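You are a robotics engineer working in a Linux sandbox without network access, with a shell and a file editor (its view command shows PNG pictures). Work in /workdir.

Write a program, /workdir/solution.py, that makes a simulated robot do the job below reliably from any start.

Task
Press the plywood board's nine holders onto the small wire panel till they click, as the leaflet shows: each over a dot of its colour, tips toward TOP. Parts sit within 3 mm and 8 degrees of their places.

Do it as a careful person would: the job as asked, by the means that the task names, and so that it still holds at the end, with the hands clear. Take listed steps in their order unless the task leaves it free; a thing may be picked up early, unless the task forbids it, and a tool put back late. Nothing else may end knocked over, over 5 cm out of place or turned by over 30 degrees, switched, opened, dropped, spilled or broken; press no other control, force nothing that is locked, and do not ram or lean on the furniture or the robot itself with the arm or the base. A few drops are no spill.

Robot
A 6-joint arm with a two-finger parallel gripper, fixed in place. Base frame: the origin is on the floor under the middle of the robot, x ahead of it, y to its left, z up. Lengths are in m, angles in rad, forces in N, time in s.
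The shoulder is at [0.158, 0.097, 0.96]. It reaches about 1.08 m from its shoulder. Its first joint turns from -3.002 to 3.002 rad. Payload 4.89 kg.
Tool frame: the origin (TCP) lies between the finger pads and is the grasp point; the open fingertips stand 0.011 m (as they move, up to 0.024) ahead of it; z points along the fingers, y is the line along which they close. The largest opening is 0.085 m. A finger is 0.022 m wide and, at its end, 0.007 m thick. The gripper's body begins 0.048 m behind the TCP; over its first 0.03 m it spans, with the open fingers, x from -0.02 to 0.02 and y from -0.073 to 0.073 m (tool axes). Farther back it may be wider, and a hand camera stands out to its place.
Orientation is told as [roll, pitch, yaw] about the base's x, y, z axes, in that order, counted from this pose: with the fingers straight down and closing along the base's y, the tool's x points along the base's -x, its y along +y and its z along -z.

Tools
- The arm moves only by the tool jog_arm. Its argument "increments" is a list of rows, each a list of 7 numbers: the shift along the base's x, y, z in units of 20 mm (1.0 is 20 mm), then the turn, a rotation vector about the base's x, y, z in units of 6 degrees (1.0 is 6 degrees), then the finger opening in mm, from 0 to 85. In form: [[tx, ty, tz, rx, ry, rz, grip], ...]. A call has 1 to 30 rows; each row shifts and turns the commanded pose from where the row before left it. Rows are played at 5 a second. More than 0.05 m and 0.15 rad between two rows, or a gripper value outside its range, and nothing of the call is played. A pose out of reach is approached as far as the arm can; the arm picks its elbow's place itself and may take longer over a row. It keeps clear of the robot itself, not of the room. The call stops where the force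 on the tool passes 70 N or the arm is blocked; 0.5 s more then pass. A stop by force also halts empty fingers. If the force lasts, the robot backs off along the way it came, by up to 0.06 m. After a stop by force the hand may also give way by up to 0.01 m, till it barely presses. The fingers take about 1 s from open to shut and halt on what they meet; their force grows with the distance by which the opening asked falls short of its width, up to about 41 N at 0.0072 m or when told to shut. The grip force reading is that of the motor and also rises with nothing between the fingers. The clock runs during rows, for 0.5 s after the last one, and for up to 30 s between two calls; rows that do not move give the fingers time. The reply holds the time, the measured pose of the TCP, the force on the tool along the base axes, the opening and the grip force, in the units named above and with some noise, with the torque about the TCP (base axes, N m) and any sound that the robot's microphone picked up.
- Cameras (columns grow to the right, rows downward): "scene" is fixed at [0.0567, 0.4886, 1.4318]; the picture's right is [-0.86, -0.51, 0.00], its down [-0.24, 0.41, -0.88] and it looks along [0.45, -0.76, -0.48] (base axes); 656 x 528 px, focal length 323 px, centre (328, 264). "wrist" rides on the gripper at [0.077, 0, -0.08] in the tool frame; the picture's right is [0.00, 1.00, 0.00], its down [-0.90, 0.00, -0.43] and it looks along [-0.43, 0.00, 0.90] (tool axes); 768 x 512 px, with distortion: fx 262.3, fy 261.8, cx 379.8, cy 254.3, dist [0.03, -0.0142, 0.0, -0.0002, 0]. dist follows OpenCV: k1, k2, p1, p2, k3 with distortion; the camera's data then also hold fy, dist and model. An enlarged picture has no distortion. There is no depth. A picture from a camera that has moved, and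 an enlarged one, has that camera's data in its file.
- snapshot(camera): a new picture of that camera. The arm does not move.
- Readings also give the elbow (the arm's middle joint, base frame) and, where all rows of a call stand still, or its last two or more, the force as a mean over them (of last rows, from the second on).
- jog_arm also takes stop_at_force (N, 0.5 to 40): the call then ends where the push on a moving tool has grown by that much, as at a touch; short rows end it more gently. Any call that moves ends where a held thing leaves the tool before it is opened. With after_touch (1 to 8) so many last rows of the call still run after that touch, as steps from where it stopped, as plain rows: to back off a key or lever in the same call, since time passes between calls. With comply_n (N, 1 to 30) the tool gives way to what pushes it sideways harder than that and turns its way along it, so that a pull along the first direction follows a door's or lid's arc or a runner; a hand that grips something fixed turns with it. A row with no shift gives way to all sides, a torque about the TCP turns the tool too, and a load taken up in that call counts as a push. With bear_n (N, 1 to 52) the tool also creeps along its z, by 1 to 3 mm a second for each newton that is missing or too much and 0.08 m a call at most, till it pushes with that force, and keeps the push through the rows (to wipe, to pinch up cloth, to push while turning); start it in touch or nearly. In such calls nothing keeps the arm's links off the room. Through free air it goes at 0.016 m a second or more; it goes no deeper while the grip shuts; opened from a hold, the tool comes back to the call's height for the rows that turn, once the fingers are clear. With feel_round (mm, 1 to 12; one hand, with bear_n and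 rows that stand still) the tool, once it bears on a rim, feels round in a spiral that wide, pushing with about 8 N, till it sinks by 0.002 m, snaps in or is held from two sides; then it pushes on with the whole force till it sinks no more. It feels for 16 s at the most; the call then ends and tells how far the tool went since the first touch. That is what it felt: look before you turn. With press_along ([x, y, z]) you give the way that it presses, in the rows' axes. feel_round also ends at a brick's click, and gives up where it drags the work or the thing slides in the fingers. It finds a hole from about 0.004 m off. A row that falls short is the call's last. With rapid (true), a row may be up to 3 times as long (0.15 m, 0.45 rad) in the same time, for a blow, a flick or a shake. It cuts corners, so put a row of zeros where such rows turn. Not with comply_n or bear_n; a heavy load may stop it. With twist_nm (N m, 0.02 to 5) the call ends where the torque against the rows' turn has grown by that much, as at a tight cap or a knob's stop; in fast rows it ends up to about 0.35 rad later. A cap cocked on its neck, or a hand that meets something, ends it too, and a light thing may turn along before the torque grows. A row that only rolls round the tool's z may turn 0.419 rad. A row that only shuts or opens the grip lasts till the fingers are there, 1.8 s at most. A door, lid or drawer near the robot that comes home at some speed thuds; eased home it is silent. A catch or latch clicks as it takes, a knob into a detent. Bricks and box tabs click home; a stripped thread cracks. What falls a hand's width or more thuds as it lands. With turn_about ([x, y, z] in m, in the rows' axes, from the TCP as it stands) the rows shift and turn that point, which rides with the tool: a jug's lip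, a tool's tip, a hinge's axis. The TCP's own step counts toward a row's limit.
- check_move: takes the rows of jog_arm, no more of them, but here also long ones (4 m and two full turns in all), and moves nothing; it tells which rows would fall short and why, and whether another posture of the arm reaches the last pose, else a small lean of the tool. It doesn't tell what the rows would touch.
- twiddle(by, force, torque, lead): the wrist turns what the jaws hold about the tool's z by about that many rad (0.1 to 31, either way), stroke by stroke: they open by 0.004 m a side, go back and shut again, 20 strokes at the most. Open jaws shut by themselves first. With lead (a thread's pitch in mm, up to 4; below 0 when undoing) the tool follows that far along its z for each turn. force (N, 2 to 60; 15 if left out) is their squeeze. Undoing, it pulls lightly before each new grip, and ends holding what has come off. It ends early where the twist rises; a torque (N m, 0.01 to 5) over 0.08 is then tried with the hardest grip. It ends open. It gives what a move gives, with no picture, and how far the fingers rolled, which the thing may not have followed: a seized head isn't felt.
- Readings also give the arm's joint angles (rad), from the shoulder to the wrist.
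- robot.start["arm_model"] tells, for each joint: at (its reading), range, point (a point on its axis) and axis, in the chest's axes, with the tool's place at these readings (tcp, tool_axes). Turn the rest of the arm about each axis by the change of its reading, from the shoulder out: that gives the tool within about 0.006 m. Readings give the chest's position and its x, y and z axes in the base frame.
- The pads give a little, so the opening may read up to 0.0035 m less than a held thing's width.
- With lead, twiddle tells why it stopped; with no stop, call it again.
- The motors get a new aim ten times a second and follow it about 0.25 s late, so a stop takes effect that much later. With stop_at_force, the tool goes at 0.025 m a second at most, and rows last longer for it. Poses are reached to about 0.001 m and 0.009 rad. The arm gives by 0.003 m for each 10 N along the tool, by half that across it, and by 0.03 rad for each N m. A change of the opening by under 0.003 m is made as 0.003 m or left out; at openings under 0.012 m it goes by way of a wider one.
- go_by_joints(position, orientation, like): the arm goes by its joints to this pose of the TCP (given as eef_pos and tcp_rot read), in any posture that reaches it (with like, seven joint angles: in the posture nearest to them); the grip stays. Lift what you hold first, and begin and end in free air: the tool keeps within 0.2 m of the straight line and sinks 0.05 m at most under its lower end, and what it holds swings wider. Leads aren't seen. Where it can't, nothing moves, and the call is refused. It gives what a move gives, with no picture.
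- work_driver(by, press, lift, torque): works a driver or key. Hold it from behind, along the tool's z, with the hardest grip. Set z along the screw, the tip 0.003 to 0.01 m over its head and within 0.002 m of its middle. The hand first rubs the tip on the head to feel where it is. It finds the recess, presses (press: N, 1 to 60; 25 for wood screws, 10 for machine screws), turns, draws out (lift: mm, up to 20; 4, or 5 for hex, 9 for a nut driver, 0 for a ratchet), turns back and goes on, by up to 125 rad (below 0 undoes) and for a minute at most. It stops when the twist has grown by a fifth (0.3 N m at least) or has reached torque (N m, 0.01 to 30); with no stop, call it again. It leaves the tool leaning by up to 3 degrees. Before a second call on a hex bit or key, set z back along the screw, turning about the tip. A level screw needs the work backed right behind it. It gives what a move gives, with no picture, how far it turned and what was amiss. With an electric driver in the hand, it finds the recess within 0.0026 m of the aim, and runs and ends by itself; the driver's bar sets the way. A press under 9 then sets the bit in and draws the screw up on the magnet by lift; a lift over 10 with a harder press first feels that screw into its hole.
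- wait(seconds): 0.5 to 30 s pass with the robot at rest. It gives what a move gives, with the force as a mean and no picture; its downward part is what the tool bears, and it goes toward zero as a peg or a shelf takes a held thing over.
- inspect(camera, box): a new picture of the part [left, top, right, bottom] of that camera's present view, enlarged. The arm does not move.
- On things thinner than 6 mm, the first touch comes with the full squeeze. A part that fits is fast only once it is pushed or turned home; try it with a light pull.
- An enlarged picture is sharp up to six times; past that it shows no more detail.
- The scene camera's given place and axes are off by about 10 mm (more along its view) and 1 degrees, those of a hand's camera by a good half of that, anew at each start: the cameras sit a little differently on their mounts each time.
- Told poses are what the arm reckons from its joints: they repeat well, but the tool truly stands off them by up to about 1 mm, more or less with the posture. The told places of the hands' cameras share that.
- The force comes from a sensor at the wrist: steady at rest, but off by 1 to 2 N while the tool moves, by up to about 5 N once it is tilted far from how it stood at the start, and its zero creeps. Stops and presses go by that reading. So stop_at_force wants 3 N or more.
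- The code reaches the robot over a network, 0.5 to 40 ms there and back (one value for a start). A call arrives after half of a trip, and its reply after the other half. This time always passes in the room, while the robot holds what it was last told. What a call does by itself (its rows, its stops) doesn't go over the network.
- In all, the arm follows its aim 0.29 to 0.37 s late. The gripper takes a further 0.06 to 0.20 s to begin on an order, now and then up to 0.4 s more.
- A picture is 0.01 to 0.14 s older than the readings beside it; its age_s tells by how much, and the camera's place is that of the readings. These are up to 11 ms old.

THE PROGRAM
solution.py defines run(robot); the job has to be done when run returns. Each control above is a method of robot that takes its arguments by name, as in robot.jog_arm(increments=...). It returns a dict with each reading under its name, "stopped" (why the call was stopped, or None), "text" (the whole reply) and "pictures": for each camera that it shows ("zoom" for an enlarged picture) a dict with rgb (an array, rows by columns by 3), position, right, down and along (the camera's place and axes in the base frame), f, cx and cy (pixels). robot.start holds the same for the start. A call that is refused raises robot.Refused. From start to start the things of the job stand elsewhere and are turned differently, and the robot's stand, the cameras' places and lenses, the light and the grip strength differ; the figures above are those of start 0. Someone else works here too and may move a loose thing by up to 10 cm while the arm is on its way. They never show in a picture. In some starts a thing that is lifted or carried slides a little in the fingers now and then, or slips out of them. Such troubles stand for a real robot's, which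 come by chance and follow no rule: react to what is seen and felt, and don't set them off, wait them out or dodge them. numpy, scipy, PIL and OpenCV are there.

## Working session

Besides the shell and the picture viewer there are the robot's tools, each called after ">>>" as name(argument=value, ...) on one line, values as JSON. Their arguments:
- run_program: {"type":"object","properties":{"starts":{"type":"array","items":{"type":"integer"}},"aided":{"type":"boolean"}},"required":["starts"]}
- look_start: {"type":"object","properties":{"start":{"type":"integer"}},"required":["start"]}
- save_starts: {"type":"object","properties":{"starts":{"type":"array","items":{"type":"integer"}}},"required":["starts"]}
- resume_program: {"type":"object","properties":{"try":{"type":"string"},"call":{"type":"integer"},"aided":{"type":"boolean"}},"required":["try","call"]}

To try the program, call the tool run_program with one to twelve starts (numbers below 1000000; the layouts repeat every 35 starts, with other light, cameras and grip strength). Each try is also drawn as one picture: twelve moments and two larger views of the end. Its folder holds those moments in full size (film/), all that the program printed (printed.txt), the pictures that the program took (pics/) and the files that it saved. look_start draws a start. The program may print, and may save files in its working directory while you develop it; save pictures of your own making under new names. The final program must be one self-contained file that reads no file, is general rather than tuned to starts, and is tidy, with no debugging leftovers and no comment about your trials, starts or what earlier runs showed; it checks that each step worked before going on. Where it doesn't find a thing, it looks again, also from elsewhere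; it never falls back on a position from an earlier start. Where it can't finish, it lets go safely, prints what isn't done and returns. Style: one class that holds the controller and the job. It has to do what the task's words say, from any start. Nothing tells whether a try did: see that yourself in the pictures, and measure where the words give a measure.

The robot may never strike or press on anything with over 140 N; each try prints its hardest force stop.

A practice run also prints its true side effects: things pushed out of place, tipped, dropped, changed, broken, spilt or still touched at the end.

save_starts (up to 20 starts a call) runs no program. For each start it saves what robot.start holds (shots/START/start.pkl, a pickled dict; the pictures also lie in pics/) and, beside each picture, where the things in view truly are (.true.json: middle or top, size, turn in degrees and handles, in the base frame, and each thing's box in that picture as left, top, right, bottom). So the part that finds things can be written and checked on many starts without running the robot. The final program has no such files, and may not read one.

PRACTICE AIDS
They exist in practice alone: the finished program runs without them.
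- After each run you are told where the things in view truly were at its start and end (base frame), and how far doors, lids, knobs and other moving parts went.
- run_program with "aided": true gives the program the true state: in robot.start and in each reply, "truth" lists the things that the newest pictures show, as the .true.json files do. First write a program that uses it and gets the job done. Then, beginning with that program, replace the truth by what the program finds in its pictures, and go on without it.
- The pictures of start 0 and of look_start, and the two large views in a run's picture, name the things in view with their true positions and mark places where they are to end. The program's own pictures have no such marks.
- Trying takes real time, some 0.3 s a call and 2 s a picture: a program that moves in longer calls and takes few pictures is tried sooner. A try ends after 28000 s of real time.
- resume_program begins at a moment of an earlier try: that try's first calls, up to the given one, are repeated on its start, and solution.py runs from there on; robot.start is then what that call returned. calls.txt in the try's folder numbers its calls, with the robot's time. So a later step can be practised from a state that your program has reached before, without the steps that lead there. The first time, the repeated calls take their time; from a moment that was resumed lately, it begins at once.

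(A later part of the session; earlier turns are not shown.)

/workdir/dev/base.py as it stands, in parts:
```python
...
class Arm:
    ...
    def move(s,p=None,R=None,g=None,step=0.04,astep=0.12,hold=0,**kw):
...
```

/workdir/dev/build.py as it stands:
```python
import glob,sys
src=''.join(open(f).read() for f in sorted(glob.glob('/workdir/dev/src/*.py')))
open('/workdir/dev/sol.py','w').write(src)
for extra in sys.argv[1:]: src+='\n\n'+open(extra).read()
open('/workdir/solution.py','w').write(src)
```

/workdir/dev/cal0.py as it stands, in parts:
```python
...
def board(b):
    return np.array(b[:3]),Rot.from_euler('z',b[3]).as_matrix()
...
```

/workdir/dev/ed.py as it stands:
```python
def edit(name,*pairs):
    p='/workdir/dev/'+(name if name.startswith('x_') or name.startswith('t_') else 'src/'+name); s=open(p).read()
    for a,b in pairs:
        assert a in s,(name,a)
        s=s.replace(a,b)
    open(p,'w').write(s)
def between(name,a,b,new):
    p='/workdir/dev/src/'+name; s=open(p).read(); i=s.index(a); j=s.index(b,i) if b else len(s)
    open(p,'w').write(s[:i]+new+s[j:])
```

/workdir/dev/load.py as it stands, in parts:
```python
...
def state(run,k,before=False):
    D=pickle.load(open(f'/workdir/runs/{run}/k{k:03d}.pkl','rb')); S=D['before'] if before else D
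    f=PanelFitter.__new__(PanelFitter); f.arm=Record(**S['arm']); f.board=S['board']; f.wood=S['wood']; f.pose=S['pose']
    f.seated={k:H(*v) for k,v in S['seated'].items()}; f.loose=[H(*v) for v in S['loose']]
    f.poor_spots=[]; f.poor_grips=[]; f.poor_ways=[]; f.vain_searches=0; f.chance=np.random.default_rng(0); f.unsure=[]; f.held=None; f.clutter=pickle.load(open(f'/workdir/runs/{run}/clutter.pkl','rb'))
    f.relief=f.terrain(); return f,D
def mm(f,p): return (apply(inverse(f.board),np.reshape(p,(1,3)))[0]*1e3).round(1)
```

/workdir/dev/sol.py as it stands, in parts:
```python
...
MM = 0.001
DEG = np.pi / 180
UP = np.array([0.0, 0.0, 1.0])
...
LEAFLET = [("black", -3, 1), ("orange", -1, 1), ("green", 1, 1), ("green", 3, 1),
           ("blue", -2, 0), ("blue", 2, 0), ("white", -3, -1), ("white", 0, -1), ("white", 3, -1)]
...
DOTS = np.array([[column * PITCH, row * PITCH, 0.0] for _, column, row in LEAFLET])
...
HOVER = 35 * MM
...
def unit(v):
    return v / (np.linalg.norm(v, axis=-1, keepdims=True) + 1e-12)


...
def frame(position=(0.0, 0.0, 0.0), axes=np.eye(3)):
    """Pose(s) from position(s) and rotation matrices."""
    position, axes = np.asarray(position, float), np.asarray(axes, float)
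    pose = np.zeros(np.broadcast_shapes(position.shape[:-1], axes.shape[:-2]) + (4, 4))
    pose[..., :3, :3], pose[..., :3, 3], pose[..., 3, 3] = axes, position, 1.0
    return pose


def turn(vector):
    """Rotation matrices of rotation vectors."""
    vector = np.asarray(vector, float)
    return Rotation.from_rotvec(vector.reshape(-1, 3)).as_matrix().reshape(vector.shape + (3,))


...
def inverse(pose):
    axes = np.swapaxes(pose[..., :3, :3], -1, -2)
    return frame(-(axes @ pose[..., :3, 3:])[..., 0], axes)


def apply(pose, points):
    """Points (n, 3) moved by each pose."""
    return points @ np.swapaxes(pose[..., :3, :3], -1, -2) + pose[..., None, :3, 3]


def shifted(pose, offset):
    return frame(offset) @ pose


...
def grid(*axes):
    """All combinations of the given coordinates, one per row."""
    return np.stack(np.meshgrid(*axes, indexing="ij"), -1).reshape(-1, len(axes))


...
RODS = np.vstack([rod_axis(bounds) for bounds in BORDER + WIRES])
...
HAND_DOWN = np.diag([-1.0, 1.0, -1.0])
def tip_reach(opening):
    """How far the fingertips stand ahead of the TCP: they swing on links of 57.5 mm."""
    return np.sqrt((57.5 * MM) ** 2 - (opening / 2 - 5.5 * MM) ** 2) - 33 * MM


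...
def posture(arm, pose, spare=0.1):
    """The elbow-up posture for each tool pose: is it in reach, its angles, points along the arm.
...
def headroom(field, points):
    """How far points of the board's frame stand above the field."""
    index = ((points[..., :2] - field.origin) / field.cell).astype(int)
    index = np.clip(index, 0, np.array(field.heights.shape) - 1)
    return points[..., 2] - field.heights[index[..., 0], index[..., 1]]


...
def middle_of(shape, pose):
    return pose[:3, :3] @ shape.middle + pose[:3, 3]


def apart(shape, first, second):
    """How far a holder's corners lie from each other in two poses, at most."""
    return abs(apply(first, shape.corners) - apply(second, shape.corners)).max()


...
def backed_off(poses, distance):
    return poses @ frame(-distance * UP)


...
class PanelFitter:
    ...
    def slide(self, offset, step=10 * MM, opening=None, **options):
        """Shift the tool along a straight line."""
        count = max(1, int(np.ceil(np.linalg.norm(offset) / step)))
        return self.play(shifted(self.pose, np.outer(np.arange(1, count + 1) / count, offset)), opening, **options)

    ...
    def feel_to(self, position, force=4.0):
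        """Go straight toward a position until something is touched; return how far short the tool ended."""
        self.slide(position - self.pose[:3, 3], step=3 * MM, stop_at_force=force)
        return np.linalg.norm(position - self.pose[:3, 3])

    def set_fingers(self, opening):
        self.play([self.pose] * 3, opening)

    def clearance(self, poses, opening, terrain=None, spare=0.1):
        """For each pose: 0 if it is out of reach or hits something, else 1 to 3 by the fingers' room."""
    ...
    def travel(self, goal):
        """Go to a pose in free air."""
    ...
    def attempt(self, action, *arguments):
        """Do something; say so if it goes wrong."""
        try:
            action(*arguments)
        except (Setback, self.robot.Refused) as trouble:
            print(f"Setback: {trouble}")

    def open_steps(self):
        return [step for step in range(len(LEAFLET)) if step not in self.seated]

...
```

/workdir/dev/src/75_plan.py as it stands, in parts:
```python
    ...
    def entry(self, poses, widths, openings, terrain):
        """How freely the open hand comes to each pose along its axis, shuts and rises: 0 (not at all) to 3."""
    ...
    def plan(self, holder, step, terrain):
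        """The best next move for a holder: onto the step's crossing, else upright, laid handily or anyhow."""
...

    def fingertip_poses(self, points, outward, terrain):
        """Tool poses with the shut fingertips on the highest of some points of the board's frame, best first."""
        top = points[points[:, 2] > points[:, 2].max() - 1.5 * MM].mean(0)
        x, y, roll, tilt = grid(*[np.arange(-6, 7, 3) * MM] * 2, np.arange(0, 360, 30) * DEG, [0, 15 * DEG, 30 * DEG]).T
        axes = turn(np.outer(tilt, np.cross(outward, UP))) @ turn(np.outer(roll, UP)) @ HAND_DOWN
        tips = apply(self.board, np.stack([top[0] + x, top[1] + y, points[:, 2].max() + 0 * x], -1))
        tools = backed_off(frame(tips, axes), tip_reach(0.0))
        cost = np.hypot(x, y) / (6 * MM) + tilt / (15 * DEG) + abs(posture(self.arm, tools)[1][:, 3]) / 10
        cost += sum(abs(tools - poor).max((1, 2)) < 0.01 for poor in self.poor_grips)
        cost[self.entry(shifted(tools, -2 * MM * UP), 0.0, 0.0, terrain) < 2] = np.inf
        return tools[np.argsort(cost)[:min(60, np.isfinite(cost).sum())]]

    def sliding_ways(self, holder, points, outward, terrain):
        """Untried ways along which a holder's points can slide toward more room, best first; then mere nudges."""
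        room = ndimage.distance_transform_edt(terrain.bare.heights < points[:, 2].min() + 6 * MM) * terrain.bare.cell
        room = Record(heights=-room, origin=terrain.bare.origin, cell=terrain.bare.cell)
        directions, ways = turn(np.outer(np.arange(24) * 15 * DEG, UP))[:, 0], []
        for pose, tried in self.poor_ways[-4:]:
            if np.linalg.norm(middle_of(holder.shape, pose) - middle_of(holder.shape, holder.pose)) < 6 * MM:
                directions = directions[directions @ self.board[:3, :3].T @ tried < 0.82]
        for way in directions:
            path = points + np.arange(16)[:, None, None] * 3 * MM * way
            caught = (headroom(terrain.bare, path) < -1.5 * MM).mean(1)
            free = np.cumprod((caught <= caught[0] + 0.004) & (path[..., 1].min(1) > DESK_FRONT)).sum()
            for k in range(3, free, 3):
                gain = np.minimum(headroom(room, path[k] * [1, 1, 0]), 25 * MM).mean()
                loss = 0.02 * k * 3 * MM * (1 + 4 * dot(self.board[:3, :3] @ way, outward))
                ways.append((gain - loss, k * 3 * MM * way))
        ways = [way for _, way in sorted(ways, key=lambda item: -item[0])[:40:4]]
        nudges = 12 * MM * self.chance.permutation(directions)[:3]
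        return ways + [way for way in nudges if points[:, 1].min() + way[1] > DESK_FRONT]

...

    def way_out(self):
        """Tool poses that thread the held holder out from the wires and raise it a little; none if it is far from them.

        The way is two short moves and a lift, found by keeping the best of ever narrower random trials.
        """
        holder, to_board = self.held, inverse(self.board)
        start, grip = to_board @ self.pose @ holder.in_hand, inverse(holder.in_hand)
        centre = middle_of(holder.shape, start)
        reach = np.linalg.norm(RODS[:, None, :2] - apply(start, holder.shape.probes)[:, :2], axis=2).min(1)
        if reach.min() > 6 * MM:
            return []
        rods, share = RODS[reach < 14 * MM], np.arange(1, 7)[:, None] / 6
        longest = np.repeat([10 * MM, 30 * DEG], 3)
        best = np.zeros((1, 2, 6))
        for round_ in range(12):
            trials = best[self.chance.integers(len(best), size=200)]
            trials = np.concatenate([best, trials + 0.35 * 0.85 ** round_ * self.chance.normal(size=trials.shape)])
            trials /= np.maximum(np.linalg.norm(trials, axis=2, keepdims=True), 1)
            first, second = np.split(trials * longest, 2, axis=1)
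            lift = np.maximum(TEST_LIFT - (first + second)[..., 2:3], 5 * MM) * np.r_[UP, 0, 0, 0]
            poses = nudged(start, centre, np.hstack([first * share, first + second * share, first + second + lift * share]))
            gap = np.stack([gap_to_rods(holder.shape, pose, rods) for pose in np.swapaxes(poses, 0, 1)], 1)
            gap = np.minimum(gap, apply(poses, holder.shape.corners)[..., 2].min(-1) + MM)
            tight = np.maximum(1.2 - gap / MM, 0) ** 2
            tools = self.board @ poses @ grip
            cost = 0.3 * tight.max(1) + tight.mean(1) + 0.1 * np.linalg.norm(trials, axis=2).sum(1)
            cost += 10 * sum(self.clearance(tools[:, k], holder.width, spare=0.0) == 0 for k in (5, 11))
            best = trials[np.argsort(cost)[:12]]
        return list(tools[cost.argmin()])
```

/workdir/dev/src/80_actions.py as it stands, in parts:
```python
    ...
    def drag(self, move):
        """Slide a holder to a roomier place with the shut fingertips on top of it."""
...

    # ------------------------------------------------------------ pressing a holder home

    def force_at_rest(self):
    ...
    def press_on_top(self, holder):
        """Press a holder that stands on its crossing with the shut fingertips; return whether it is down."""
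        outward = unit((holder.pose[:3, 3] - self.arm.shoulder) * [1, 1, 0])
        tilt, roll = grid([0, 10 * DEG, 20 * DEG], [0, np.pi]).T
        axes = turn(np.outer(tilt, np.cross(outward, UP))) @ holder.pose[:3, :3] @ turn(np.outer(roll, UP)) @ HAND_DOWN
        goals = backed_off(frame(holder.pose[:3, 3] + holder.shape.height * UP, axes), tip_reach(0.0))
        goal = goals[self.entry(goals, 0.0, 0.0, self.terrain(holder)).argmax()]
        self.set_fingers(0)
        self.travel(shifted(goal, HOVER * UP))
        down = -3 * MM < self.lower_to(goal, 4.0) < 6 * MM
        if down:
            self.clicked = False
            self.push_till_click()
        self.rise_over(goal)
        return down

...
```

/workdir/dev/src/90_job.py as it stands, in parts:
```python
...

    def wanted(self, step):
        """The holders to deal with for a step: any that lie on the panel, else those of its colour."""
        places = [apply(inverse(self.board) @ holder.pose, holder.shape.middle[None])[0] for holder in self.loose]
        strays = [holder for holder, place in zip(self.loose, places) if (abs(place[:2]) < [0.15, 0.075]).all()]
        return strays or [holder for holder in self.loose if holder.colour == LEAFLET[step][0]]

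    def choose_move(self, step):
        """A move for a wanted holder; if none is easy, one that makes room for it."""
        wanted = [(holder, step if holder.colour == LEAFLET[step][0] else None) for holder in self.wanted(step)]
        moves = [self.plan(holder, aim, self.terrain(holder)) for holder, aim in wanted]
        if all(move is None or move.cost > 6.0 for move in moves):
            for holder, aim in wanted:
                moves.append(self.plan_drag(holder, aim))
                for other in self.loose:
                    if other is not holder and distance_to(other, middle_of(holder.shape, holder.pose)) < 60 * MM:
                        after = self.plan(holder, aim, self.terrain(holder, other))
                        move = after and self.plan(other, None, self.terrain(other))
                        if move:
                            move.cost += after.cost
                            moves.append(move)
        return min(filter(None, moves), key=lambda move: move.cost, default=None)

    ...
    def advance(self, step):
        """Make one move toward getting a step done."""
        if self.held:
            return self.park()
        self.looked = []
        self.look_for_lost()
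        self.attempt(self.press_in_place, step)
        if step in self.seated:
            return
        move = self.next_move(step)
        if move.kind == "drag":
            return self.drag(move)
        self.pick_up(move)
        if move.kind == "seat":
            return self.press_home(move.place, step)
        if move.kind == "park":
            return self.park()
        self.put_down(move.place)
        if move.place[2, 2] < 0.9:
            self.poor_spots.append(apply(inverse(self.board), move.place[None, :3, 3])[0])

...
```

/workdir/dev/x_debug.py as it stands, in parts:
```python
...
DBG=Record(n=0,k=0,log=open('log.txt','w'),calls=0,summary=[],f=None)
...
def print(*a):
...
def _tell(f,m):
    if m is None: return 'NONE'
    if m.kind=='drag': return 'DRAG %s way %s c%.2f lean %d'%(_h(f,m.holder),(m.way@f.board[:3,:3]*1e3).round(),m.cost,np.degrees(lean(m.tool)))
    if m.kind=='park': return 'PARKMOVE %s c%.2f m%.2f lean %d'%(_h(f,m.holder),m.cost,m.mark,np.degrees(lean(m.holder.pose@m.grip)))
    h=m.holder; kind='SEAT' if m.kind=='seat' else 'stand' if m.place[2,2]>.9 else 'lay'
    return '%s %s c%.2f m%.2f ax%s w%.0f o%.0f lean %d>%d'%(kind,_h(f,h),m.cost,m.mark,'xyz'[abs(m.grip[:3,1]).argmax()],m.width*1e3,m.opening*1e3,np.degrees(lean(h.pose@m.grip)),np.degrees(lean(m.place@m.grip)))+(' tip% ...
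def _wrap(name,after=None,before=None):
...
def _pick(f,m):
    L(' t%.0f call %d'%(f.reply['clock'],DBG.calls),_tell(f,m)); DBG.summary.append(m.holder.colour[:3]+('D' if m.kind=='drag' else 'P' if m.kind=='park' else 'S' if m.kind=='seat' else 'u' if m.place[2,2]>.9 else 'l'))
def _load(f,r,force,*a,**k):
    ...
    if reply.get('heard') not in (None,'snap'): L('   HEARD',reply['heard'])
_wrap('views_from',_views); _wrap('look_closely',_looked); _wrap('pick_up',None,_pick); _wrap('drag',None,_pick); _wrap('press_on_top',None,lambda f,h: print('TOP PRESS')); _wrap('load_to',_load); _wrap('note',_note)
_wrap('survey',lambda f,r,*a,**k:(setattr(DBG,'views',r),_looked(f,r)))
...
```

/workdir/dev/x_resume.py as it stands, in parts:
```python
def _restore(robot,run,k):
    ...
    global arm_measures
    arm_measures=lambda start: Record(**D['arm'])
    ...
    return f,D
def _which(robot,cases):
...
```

View /workdir/v/a.jpg

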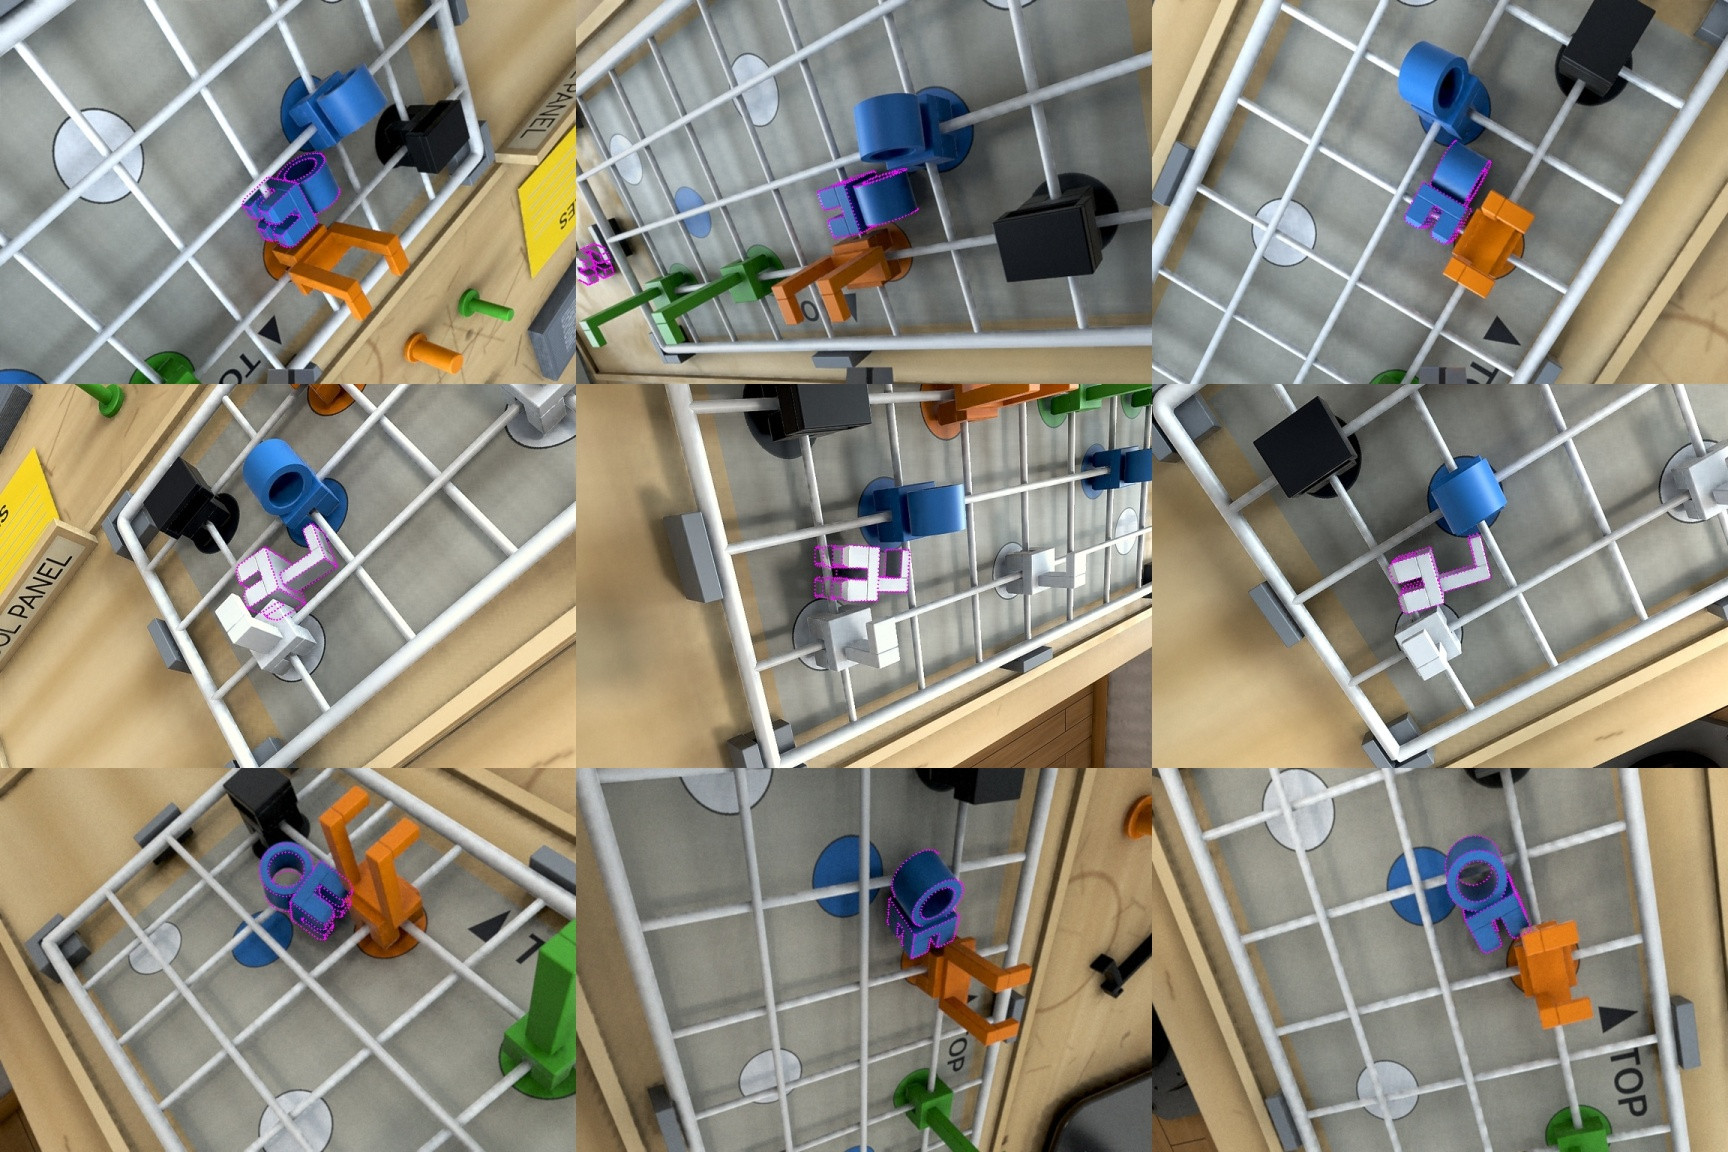

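```bash
cd /workdir/dev; export OMP_NUM_THREADS=1 PYTHONPATH=.:$PYTHONPATH; python3 - <<'E'
from ed import *
between('75_plan.py','    def fingertip_poses','    def sliding_ways','''    def pointing_at(self, tips, tilt, roll):
        """Tool poses with the shut fingertips at some places, rolled and leaning away from the robot."""
        outward = unit((tips - self.arm.shoulder) * [1, 1, 0])
        axes = turn(tilt[:, None] * np.cross(outward, UP)) @ self.board[:3, :3] @ turn(np.outer(roll, UP)) @ HAND_DOWN
        return backed_off(frame(tips, axes), tip_reach(0.0))

    def fingertip_poses(self, points, terrain):
        """Tool poses with the shut fingertips on the highest of some points of the board's frame, best first."""
        top = points[points[:, 2] > points[:, 2].max() - 1.5 * MM].mean(0)
        x, y, roll, tilt = grid(*[np.arange(-6, 7, 3) * MM] * 2, np.arange(0, 360, 30) * DEG, [0, 15 * DEG, 30 * DEG]).T
        tips = np.stack([top[0] + x, top[1] + y, np.full_like(x, points[:, 2].max())], -1)
        tools = self.pointing_at(apply(self.board, tips), tilt, roll)
        cost = np.hypot(x, y) / (6 * MM) + tilt / (15 * DEG) + abs(posture(self.arm, tools)[1][:, 3]) / 10
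        cost += sum(abs(tools - poor).max((1, 2)) < 0.01 for poor in self.poor_grips)
        cost[self.entry(shifted(tools, -2 * MM * UP), 0.0, 0.0, terrain) < 2] = np.inf
        return tools[np.argsort(cost)[:min(60, np.isfinite(cost).sum())]]

    def untried_ways(self, holder):
        """Level directions in the board's frame, less those in which the holder has lately failed to move."""
        directions = turn(np.outer(np.arange(24) * 15 * DEG, UP))[:, 0]
        for pose, tried in self.poor_ways[-4:]:
            if np.linalg.norm(middle_of(holder.shape, pose) - middle_of(holder.shape, holder.pose)) < 6 * MM:
                directions = directions[directions @ self.board[:3, :3].T @ tried < 0.82]
        return directions

''')
between('75_plan.py','    def sliding_ways','        for way in directions:','''    def sliding_ways(self, holder, points, terrain):
        """Ways along which a holder's points can slide toward more room, best first; then mere nudges."""
        room = ndimage.distance_transform_edt(terrain.bare.heights < points[:, 2].min() + 6 * MM) * terrain.bare.cell
        room = Record(heights=-room, origin=terrain.bare.origin, cell=terrain.bare.cell)
        outward = unit((holder.pose[:3, 3] - self.arm.shoulder) * [1, 1, 0])
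        directions, ways = self.untried_ways(holder), []
''')
edit('75_plan.py',("""        outward = unit((holder.pose[:3, 3] - self.arm.shoulder) * [1, 1, 0])
        tools, moves = self.fingertip_poses(points, outward, terrain), []
        for way in self.sliding_ways(holder, points, outward, terrain):""","""        tools, moves = self.fingertip_poses(points, terrain), []
        for way in self.sliding_ways(holder, points, terrain):"""),
("""    def way_out(self):""","""    def plan_push(self, holder):
        \"\"\"A fingertip pose beside the upper part of a holder, and a way to push it out of a cell of the panel.\"\"\"
        terrain, moves = self.terrain(holder), []
        points = apply(inverse(self.board) @ holder.pose, holder.shape.surface[::7])
        top = points[:, 2].max()
        upper = points[points[:, 2] > top - 5 * MM].mean(0)
        back, aside, depth, roll, tilt = grid(np.arange(12, 34, 3) * MM, [-4 * MM, 0, 4 * MM], np.array([4, 7, 10]) * MM,
                                              np.arange(4) * np.pi / 2, [0, 12 * DEG]).T
        for way in self.untried_ways(holder):
            tips = upper * [1, 1, 0] - np.outer(back, way) + np.outer(aside, np.cross(UP, way)) + np.outer(top - depth, UP)
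            tools = self.pointing_at(apply(self.board, tips), tilt, roll + np.arctan2(way[1], way[0]))
            stroke = 25 * MM * (way + 0.2 * UP)
            cost = (back + abs(aside) - depth) / (10 * MM) + tilt / (12 * DEG) + self.chance.random()
            cost += 20 * (headroom(terrain.bare, points + 0.6 * stroke + 8 * MM * UP) < 0).mean()
            left = np.flatnonzero(self.entry(tools, 0.0, 0.0, self.relief) >= 2)
            for share in np.linspace(0.2, 1, 5):
                left = left[self.clearance(shifted(tools[left], self.board[:3, :3] @ stroke * share), 0.0, terrain) > 0]
                if share > 0.5 and len(left):
                    k = left[cost[left].argmin()]
                    moves.append(Record(kind="push", holder=holder, tool=tools[k], way=self.board[:3, :3] @ stroke * share,
                                        cost=cost[k] - 3 * share))
        return min(moves, key=lambda move: move.cost, default=None)

    def way_out(self):"""),
("""        reach = np.linalg.norm(RODS[:, None, :2] - apply(start, holder.shape.probes)[:, :2], axis=2).min(1)
""","""        fitted = [apply(to_board @ other.pose, other.shape.edges) for other in self.seated.values()]
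        rods = np.vstack([RODS, *(np.pad(points, ((0, 0), (0, 1))) for points in fitted)])
        reach = np.linalg.norm(rods[:, None, :2] - apply(start, holder.shape.probes)[:, :2], axis=2).min(1)
"""),("rods, share = RODS[reach < 14 * MM]","rods, share = rods[reach < 14 * MM]"),
("Tool poses that thread the held holder out from the wires and raise it a little; none if it is far from them.","Tool poses that thread the held holder out of the panel and raise it a little; none if it lies apart."))
edit('80_actions.py',("""        outward = unit((holder.pose[:3, 3] - self.arm.shoulder) * [1, 1, 0])
        tilt, roll = grid([0, 10 * DEG, 20 * DEG], [0, np.pi]).T
        axes = turn(np.outer(tilt, np.cross(outward, UP))) @ holder.pose[:3, :3] @ turn(np.outer(roll, UP)) @ HAND_DOWN
        goals = backed_off(frame(holder.pose[:3, 3] + holder.shape.height * UP, axes), tip_reach(0.0))
""","""        tilt, roll = grid([0, 10 * DEG, 20 * DEG], [0, np.pi]).T
        goals = self.pointing_at(holder.pose[:3, 3] + holder.shape.height * UP, tilt, roll)
"""),
("""    # ------------------------------------------------------------ pressing a holder home
""","""    def push(self, move):
        \"\"\"Tip a holder out of a cell of the panel with the side of the shut fingertips.\"\"\"
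        self.poor_ways.append((move.holder.pose, unit(move.way)))
        self.set_fingers(0)
        self.travel(shifted(move.tool, HOVER * UP))
        if self.feel_to(move.tool[:3, 3], 3.0) < 3 * MM:
            self.slide(move.way, step=2 * MM, stop_at_force=6.0)
            self.slide(-1.5 * MM * unit(move.way))
        self.slide(HOVER * UP, step=6 * MM)
        self.unsure.append(middle_of(move.holder.shape, move.holder.pose) + move.way / 2)

    # ------------------------------------------------------------ pressing a holder home
"""))
between('90_job.py','    def wanted','        if all(move is None or move.cost > 6.0','''    def strays(self):
        """The loose holders that lie on the panel."""
        places = [apply(inverse(self.board) @ holder.pose, holder.shape.middle[None])[0] for holder in self.loose]
        return [holder for holder, place in zip(self.loose, places) if (abs(place[:2]) < [0.15, 0.075]).all()]

    def wanted(self, step):
        """The holders to deal with for a step: any that lie on the panel, else those of its colour."""
        return self.strays() or [holder for holder in self.loose if holder.colour == LEAFLET[step][0]]

    def choose_move(self, step):
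        """A move for a wanted holder; if none is easy, one that makes room for it."""
        wanted = [(holder, step if holder.colour == LEAFLET[step][0] else None) for holder in self.wanted(step)]
        moves = [self.plan(holder, aim, self.terrain(holder)) for holder, aim in wanted]
        if not any(moves) and len(self.poor_ways) % 3 < 2:
            moves += [self.plan_push(holder) for holder in self.strays()]
''')
edit('90_job.py',("""            return self.drag(move)
""","""            return self.drag(move)
        if move.kind == "push":
            return self.push(move)
"""))
edit('x_debug.py',("    if m.kind=='drag': return 'DRAG %s way %s c%.2f lean %d'%(_h","    if m.kind in ('drag','push'): return m.kind.upper()+' %s way %s c%.2f lean %d'%(_h"),
("'D' if m.kind=='drag' else","'D' if m.kind=='drag' else 'K' if m.kind=='push' else"),("_wrap('drag',None,_pick);","_wrap('drag',None,_pick); _wrap('push',None,_pick);"))
E
python3 build.py; cat > /tmp/a.py <<'E'
from load import *
for run,k in (('020_start6',32),('020_start6',-1),('020_start9',48),('020_start9',59),('020_start9',-1)):
    if k<0: k=len(glob.glob(f'/workdir/runs/{run}/k*.pkl'))-1
    f,D=state(run,k); h=f.strays()[0]
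    for _ in range(3):
        t=time.time(); m=f.plan_push(h)
        if m is None: print(run,k,None); break
        print(run,k,mm(f,middle_of(h.shape,h.pose)),'tips',mm(f,apply(m.tool,np.array([[0,0,tip_reach(0.)]]))),'x',(m.tool[:3,0]@f.board[:3,:3]).round(1),'way',(m.way@f.board[:3,:3]*1e3).round(),'c%.2f t%.1f'%(m.cost,time.time()-t))
        f.poor_ways.append((h.pose,unit(m.way)))
E
python3 /tmp/a.py
```

```text
020_start6 32 [-66.  20.  15.] tips [-48.6  12.5  24.3] x [ 1.  -0.3  0. ] way [-24.   6.   5.] c-0.97 t2.6
020_start6 32 [-66.  20.  15.] tips [-97.9  11.7  24.3] x [-1.  -0.3  0. ] way [24.  6.  5.] c2.03 t2.2
020_start6 32 [-66.  20.  15.] tips [-81.8  44.1  18.3] x [-0.5  0.9  0. ] way [ 13. -22.   5.] c2.48 t1.7
020_start6 88 [-45.6  15.6   9. ] tips [-19.3   4.8  14.7] x [-0.3 -1.   0. ] way [-24.   6.   5.] c-0.19 t1.3
020_start6 88 [-45.6  15.6   9. ] tips [-29.4 -10.3  14.7] x [ 0.5 -0.9  0. ] way [-13.  22.   5.] c3.36 t1.1
020_start6 88 [-45.6  15.6   9. ] tips [-46.7  -8.6  14.7] x [-0.3 -1.   0. ] way [ 6. 24.  5.] c6.22 t0.6
020_start9 48 [-76.2 -22.2  16.1] tips [-48.3 -29.3  18.7] x [-0.3 -1.   0. ] way [-24.   6.   5.] c-0.99 t5.0
020_start9 48 [-76.2 -22.2  16.1] tips [-55.4 -45.3  18.7] x [ 0.5 -0.9  0. ] way [-13.  22.   5.] c0.08 t3.4
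020_start9 48 [-76.2 -22.2  16.1] tips [-102.3  -10.7   24.7] x [-1.   0.3  0. ] way [24. -6.  5.] c0.29 t2.1
020_start9 59 [-94.  -17.2   8.6] tips [-121.3   -6.6   13.5] x [-0.3 -0.9 -0.2] way [24. -6.  5.] c0.67 t1.6
020_start9 59 [-94.  -17.2   8.6] tips [-79.2 -43.3  13.5] x [ 0.5 -0.8 -0.2] way [-8. 13.  3.] c3.59 t1.3
020_start9 59 None
020_start9 104 [-92.6 -17.9   8.6] tips [-119.8   -6.8   13.6] x [-0.3 -0.9 -0.2] way [24. -6.  5.] c0.67 t1.8
020_start9 104 [-92.6 -17.9   8.6] tips [-77.7 -43.4  13.6] x [0.9 0.5 0.1] way [-13.  22.   5.] c2.71 t1.4
020_start9 104 None
```

```bash
cd /workdir/dev; export OMP_NUM_THREADS=1 PYTHONPATH=.:$PYTHONPATH; python3 - <<'E'
from ed import *
edit('75_plan.py',("""            cost += 20 * (headroom(terrain.bare, points + 0.6 * stroke + 8 * MM * UP) < 0).mean()
""","""            cost += 5 * np.exp(-(np.linalg.norm((fitted - points.mean(0) - stroke)[:, :2], axis=1) / (30 * MM)) ** 2).sum()
"""),("""        top = points[:, 2].max()
        upper""","""        top, fitted = points[:, 2].max(), DOTS[list(self.seated)]
        upper"""))
E
python3 build.py; python3 /tmp/a.py | cut -c1-120 | head -9; cd ..; cat > /tmp/x.py <<'E'
def _run(robot):
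    f,D=_restore(robot,*_which(robot,[('020_start6',32),('020_start9',48),('020_start0',24)])); DBG.watch=False; DBG.f=f
    f.unsure.append(D['place']); step=f.open_steps()[0]
    for _ in range(12):
        if (f.unsure or f.strays() or f.held) and step not in f.seated: f.attempt(f.advance,step)
E
python3 dev/build.py dev/x_debug.py dev/x_watch.py dev/x_resume.py /tmp/x.py; for a in "6 687" "9 1079" "0 546"; do set -- $a; grep -E "^($(($2-1))|$2|$(($2+1))) " runs/020_start$1/calls.txt | tr '\n' ';'; echo; done
```

```text
020_start6 32 [-66.  20.  15.] tips [-48.6  12.5  24.3] x [ 1.  -0.3  0. ] way [-24.   6.   5.] c3.76 t2.9
020_start6 32 [-66.  20.  15.] tips [-81.8  44.1  18.3] x [-0.5  0.9  0. ] way [ 13. -22.   5.] c3.67 t2.3
020_start6 32 [-66.  20.  15.] tips [-97.9  11.7  24.3] x [-1.  -0.3  0. ] way [24.  6.  5.] c4.90 t1.3
020_start6 88 [-45.6  15.6   9. ] tips [-23.2  -5.6  14.7] x [ 0.7 -0.7  0. ] way [-18.  18.   5.] c3.87 t1.3
020_start6 88 [-45.6  15.6   9. ] tips [-44.4  -8.4  14.7] x [ 0. -1.  0.] way [-0. 25.  5.] c4.86 t0.8
020_start6 88 [-45.6  15.6   9. ] tips [-17.4  11.6  14.7] x [-0. -1.  0.] way [-25.  -0.   5.] c5.05 t0.5
020_start9 48 [-76.2 -22.2  16.1] tips [-101.    -6.2   24.7] x [-0.9  0.5  0. ] way [ 22. -12.   5.] c1.72 t4.8
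020_start9 48 [-76.2 -22.2  16.1] tips [-48.3 -29.3  18.7] x [-0.3 -1.   0. ] way [-24.   6.   5.] c3.52 t4.7
020_start9 48 [-76.2 -22.2  16.1] tips [-86.6 -33.2  24.7] x [ 0.5 -0.8 -0.2] way [22. 13.  5.] c4.15 t3.1
686 1393.9 s jog_arm;687 1394.0 s inspect;688 1408.5 s jog_arm;
1078 2193.6 s jog_arm;1079 2193.6 s inspect;1080 2212.2 s jog_arm;
545 1079.0 s jog_arm;546 1079.1 s inspect;547 1084.2 s jog_arm;
```

>>> resume_program(try="020_start6", call=687, aided=true)

```text
start 6: the program ran to its end; ended at 1598 s after 88 calls; force stops 0; side effects: none; picture: runs/021_start6/film.png
truly, at the start (base frame, m): caliper sleeve middle [0.792, 0.22, 0.878], turned 160.0 degrees; pliers fork middle [0.829, -0.29, 0.877], turned 98.0 degrees; long clip hook middle [0.786, 0.292, 0.875], turned 81.0 degrees; long clip hook middle [0.92, -0.124, 0.868], turned 82.0 degrees; pen loop middle [0.741, -0.234, 0.878], turned -49.0 degrees; pen loop middle [0.875, 0.208, 0.878], turned -12.0 degrees; short clip hook middle [0.8, 0.26, 0.878], turned 50.0 degrees; short clip hook middle [0.787, -0.282, 0.878], turned 164.0 degrees; small wire panel middle [0.801, -0.02, 0.879], turned -90.0 degrees; tool panel project board middle [0.805, -0.02, 0.876], turned -90.0 degrees
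truly, at the end (base frame, m): caliper sleeve middle [0.837, 0.089, 0.884], turned 90.0 degrees; pliers fork middle [0.837, 0.016, 0.894], turned -90.0 degrees; long clip hook middle [0.837, -0.057, 0.9], turned -90.0 degrees; long clip hook middle [0.837, -0.13, 0.9], turned -90.0 degrees; pen loop middle [0.798, 0.052, 0.888], turned -90.0 degrees; pen loop middle [0.801, -0.094, 0.889], turned 90.0 degrees; short clip hook middle [0.8, 0.26, 0.878], turned 50.0 degrees; short clip hook middle [0.787, -0.282, 0.878], turned 164.0 degrees; short clip hook middle [0.808, -0.215, 0.878], turned -115.0 degrees; small wire panel middle [0.801, -0.021, 0.879], turned -90.0 degrees; tool panel project board middle [0.805, -0.02, 0.876], turned -90.0 degrees; printed hook middle [0.981, -0.016, 0.864], turned -140.0 degrees; thick printed peg middle [0.955, 0.055, 0.875], turned -90.0 degrees; printed test cube middle [1.06, -0.035, 0.87], turned -75.0 degrees; bench scale middle [1.065, -0.2, 0.869], turned -90.0 degrees; index card middle [0.98, 0.235, 0.861], turned -94.0 degrees
truly, parts that move: print bed slides from -32 (shut) to 32 (open) mm: -0 at the start, -0 to -0 on the way, -0 at the end; printer carriage slides from -55 (shut) to 30 (open) mm: -0 at the start, -0 to -0 on the way, -0 at the end
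seated 6 real 254 calls 88 rss 433 bluK bluK bluu W bluS
```

>>> resume_program(try="020_start9", call=1079, aided=true)

```text
start 9: the program ran to its end; ended at 2536 s after 140 calls; force stops 0; side effects: none; picture: runs/022_start9/film.png
truly, at the start (base frame, m): caliper sleeve middle [0.9, 0.253, 0.878], turned 9.0 degrees; pliers fork middle [0.931, -0.155, 0.879], turned 41.0 degrees; long clip hook middle [0.806, 0.231, 0.877], turned -64.0 degrees; long clip hook middle [0.847, -0.246, 0.878], turned -54.0 degrees; pen loop middle [0.743, -0.177, 0.869], turned 9.0 degrees; pen loop middle [0.854, 0.358, 0.87], turned 8.0 degrees; short clip hook middle [0.853, 0.209, 0.878], turned 60.0 degrees; short clip hook middle [0.775, -0.23, 0.878], turned 83.0 degrees; short clip hook middle [0.836, -0.199, 0.878], turned -179.0 degrees
truly, at the end (base frame, m): caliper sleeve middle [0.888, 0.139, 0.884], turned 90.0 degrees; pliers fork middle [0.888, 0.066, 0.894], turned -90.0 degrees; long clip hook middle [0.888, -0.007, 0.9], turned -90.0 degrees; long clip hook middle [0.888, -0.08, 0.9], turned -90.0 degrees; pen loop middle [0.851, -0.043, 0.889], turned 90.0 degrees; pen loop middle [0.851, 0.103, 0.889], turned -90.0 degrees; short clip hook middle [0.833, 0.122, 0.88], turned -105.0 degrees; short clip hook middle [0.815, 0.03, 0.888], turned -90.0 degrees; short clip hook middle [0.815, 0.139, 0.888], turned -90.0 degrees; small wire panel middle [0.851, 0.03, 0.879], turned -90.0 degrees; tool panel project board middle [0.855, 0.03, 0.876], turned -90.0 degrees; index card middle [1.03, 0.285, 0.861], turned -94.0 degrees; printed hook middle [1.101, 0.121, 0.864], turned -65.0 degrees; printed test cube middle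 [1.11, 0.015, 0.87], turned -75.0 degrees; printed base plate middle [1.135, 0.265, 0.866], turned -86.0 degrees; index card middle [1.035, 0.435, 0.861], turned -87.0 degrees
truly, parts that move: bench scale tare button slides from 0 (shut) to 2 (open) mm: -0 at the start, -0 to -0 on the way, -0 at the end
seated 8 real 415 calls 140 rss 453 whiD whiK whiD whiK whiK whiD whiK whiK !o grip the short clip hook@104 whiD whiK whiK
```

>>> resume_program(try="020_start0", call=546, aided=true)

```text
start 0: the program ran to its end; ended at 1129 s after 27 calls; force stops 0; side effects: none; picture: runs/023_start0/film.png
truly, at the start (base frame, m): caliper sleeve middle [0.725, 0.212, 0.878], turned -104.0 degrees; pliers fork middle [0.638, -0.12, 0.872], turned 10.0 degrees; long clip hook middle [0.82, 0.208, 0.877], turned -120.0 degrees; long clip hook middle [0.688, -0.316, 0.873], turned -25.0 degrees; pen loop middle [0.76, -0.215, 0.878], turned 79.0 degrees; pen loop middle [0.867, 0.192, 0.869], turned 169.0 degrees; short clip hook middle [0.867, 0.157, 0.869], turned 91.0 degrees; short clip hook middle [0.867, -0.214, 0.869], turned 85.0 degrees; short clip hook middle [0.715, -0.282, 0.878], turned 116.0 degrees; small wire panel middle [0.751, -0.02, 0.879], turned -90.0 degrees
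truly, at the end (base frame, m): caliper sleeve middle [0.787, 0.09, 0.884], turned 90.0 degrees; pliers fork middle [0.787, 0.017, 0.894], turned -90.0 degrees; long clip hook middle [0.788, -0.129, 0.9], turned -90.0 degrees; long clip hook middle [0.788, -0.056, 0.9], turned -90.0 degrees; pen loop middle [0.735, 0.19, 0.886], turned 1.0 degrees; short clip hook middle [0.867, 0.157, 0.869], turned 91.0 degrees; short clip hook middle [0.715, -0.282, 0.878], turned 116.0 degrees; small wire panel middle [0.751, -0.02, 0.879], turned -90.0 degrees; tool panel project board middle [0.755, -0.02, 0.876], turned -90.0 degrees; printed peg middle [0.92, 0.105, 0.875], turned -90.0 degrees; index card middle [0.93, 0.235, 0.861], turned -94.0 degrees; printed hook middle [1.001, 0.071, 0.864], turned -65.0 degrees; printed base plate middle [1.035, 0.215, 0.866], turned -86.0 degrees; index card middle [0.935, 0.385, 0.861], turned -87.0 degrees; index card middle [1.04, 0.38, 0.861], turned -97.0 degrees; filament scrap middle [1.128, 0.299, 0.861], turned -110.0 degrees
truly, parts that move: bench scale tare button slides from 0 (shut) to 2 (open) mm: -0 at the start, -0 to -0 on the way, -0 at the end; print bed slides from -32 (shut) to 32 (open) mm: -0 at the start, -0 to -0 on the way, -0 at the end
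seated 4 real 52 calls 27 rss 302 bluu W
```

```bash
cd /workdir; grep "^ t[0-9]\|!!\|WAY\|feel\|true" runs/022_start9/log.txt | cut -c1-135 | sed 's/  */ /g' | grep -v true | head -30; echo; n=$(grep -n "STEP 6" runs/020_start6/log.txt | head -1 | cut -d: -f1); head -n $((n+3)) runs/020_start6/log.txt | tail -32 | cut -c1-175
```

```text
 t2203 call 8 DRAG white[-76 -23 16] el19 az0 s1.62 way [ 6. -10. 0.] c7.69 lean 0
 feel short 4.3 [ 0.1 -0.7 4.2] F [-1.5 0.5 1.6] stop
 t2234 call 20 PUSH white[-77 -20 13] el20 az0 s1.57 way [-24. 6. 5.] c4.19 lean 0
 feel short 0.2 [-0.1 -0.1 -0.2] F [-2. -0.1 0.8] 
 t2270 call 32 DRAG white[-86 -19 12] el12 az-1 s1.50 way [12. 3. 0.] c9.82 lean 0
 feel short 1.0 [ 0.2 -0.3 0.9] F [-3.1 0. 1.1] stop
 t2295 call 44 PUSH white[-87 -18 11] el11 az0 s1.42 way [ 18. -18. 5.] c2.06 lean 0
 feel short 0.2 [ 0.1 -0.1 0.2] F [-1.9 0.3 1.7] 
 t2326 call 56 PUSH white[-85 -20 11] el11 az-2 s1.54 way [-18. 18. 5.] c3.61 lean 0
 feel short 0.9 [-0.2 -0.5 -0.8] F [-2.4 -0.2 0.4] 
 t2356 call 68 DRAG white[-91 -14 11] el9 az-15 s1.33 way [-10. 6. 0.] c9.53 lean 0
 feel short 3.9 [-0.2 -0.3 3.8] F [-2.1 0.4 2. ] stop
 t2386 call 80 PUSH white[-91 -14 11] el10 az-16 s1.42 way [ 0. -20. 4.] c4.61 lean 0
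 feel short 0.7 [0.2 0.4 0.5] F [-2.1 0.3 0.7] 
 t2410 call 92 PUSH white[-91 -18 11] el10 az-15 s1.53 way [25. -0. 5.] c5.15 lean 0
 feel short 0.7 [-0.2 0.7 0.2] F [-2.2 0.6 1.3] 
!! Setback: there is no way to grip the short clip hook
 t2457 call 110 DRAG white[-91 -18 11] el10 az-15 s1.52 way [-3. 12. 0.] c14.00 lean 0
 feel short 4.0 [0.3 0.6 3.9] F [-2.3 0.6 1.5] stop
 t2491 call 122 PUSH white[-91 -18 11] el10 az-15 s1.48 way [ 18. -18. 5.] c3.12 lean 0
 feel short 0.1 [-0.1 0.1 0. ] F [-0.9 1.7 0.8] 
 t2520 call 134 PUSH white[-89 -19 11] el10 az-15 s1.51 way [-24. 6. 5.] c3.00 lean 0
 feel short 0.5 [ 0.3 0.1 -0.4] F [-2. 0.4 1.5] 

   wires 0.81 [ 0.7 -0.3  0.1]
   sight#39 free x1 sup 0.88 d [-0.4 -0.2 -0.1] [-0.1  0.1  0.3] gap 17.6 
STEP 5 call 559
  look#26 call 565 [214. -60.   8.] 3 views: white[195   7   9] el0 az-25 s1.53 | white[262 -14   9] el0 az-106 s1.80 | blue[214 -60   8] el0 az-49 s1.82
     true: pen lo[214 -59   9] t90
 t1163 call 565 stand blue[214 -60   8] el0 az-49 s1.82 c3.05 m0.28 axx w19 o28 lean 40>49 at[240  44]
   sight#40 free x1 sup 0.92 d [-0.3  0.2 -0.1] [-0.1  1.2 -0.2] gap 27.6 
   feel short 0.7 [-0.4  0.1  0.6] F [-2.4 -1.3  1.9] 
   sight#41 held x1 sup 0.97 d [-0.5 -0.  -0.3] [-0.   0.2  0.1] gap 19.6 
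   feel short 4.1 [-0.2  0.8  4. ] F [-0.3  1.2  0.2] stop
STEP 5 call 581
  look#27 call 587 [239.  44.  16.] 3 views: white[195   7   9] el0 az-25 s1.53 | white[262 -14   9] el0 az-106 s1.80 | blue[240  44  16] el89 az-109 s1.83
     true: pen lo[240  44  17] t0 | short [195   8   9] t90
 t1212 call 587 SEAT blue[240  44  16] el89 az-109 s1.83 c-1.09 m1.00 axy w14 o23 lean 0>0 tip16.5
   sight#42 free x1 sup 0.90 d [-0.1  0.3 -0. ] [-0.1 -0.  -0.1] gap 23.6 
   feel short 0.6 [ 0.   0.6 -0.1] F [-0.8 -0.2  0.6] 
DROP blue [-73.   0.  54.]
   STOP call 597 it left the tool (test) gap 0.0 [-0.8 -0.1  0.5]
!! Setback: the pen loop slipped out of the fingers
STEP 5 call 598
  look#28 call 604 [-72.   0.  10.] 3 views: blue[-72   0  21] el88 az179 s1.24
     true: calipe[-109   36   15] t0 | pliers[-36  36  25] t0 | pen lo[-73   0  21] t0
!! TOP PRESS
   feel short 3.9 [-0.1 -0.1  3.9] F [-1.3 -0.5  1. ] stop
   load 55.0 F [-2.6  1.4 24.7] at [ 0.8 -0.2 59.9] True gap 0.0
   load 2.0 F [ 0.6 -0.2  3. ] at [ 0.8 -0.2 60.3] True gap 0.0
   wires 0.92 [ 0.5 -0.3 -0. ]
   sight#43 free x1 sup 0.87 d [-0.3  0.  -0.1] [-0.1 -0.2 -0.3] gap 0.0 
STEP 6 call 623
  look#29 call 629 [-228.   73.    8.] 3 views: blue[-228   74    9] el0 az-12 s1.78
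     true: pen lo[-228   74    9] t90
 t1285 call 629 lay blue[-228   74    9] el0 az-12 s1.78 c4.28 m0.46 axz w33 o42 lean 0>0 at[-244   59]
```

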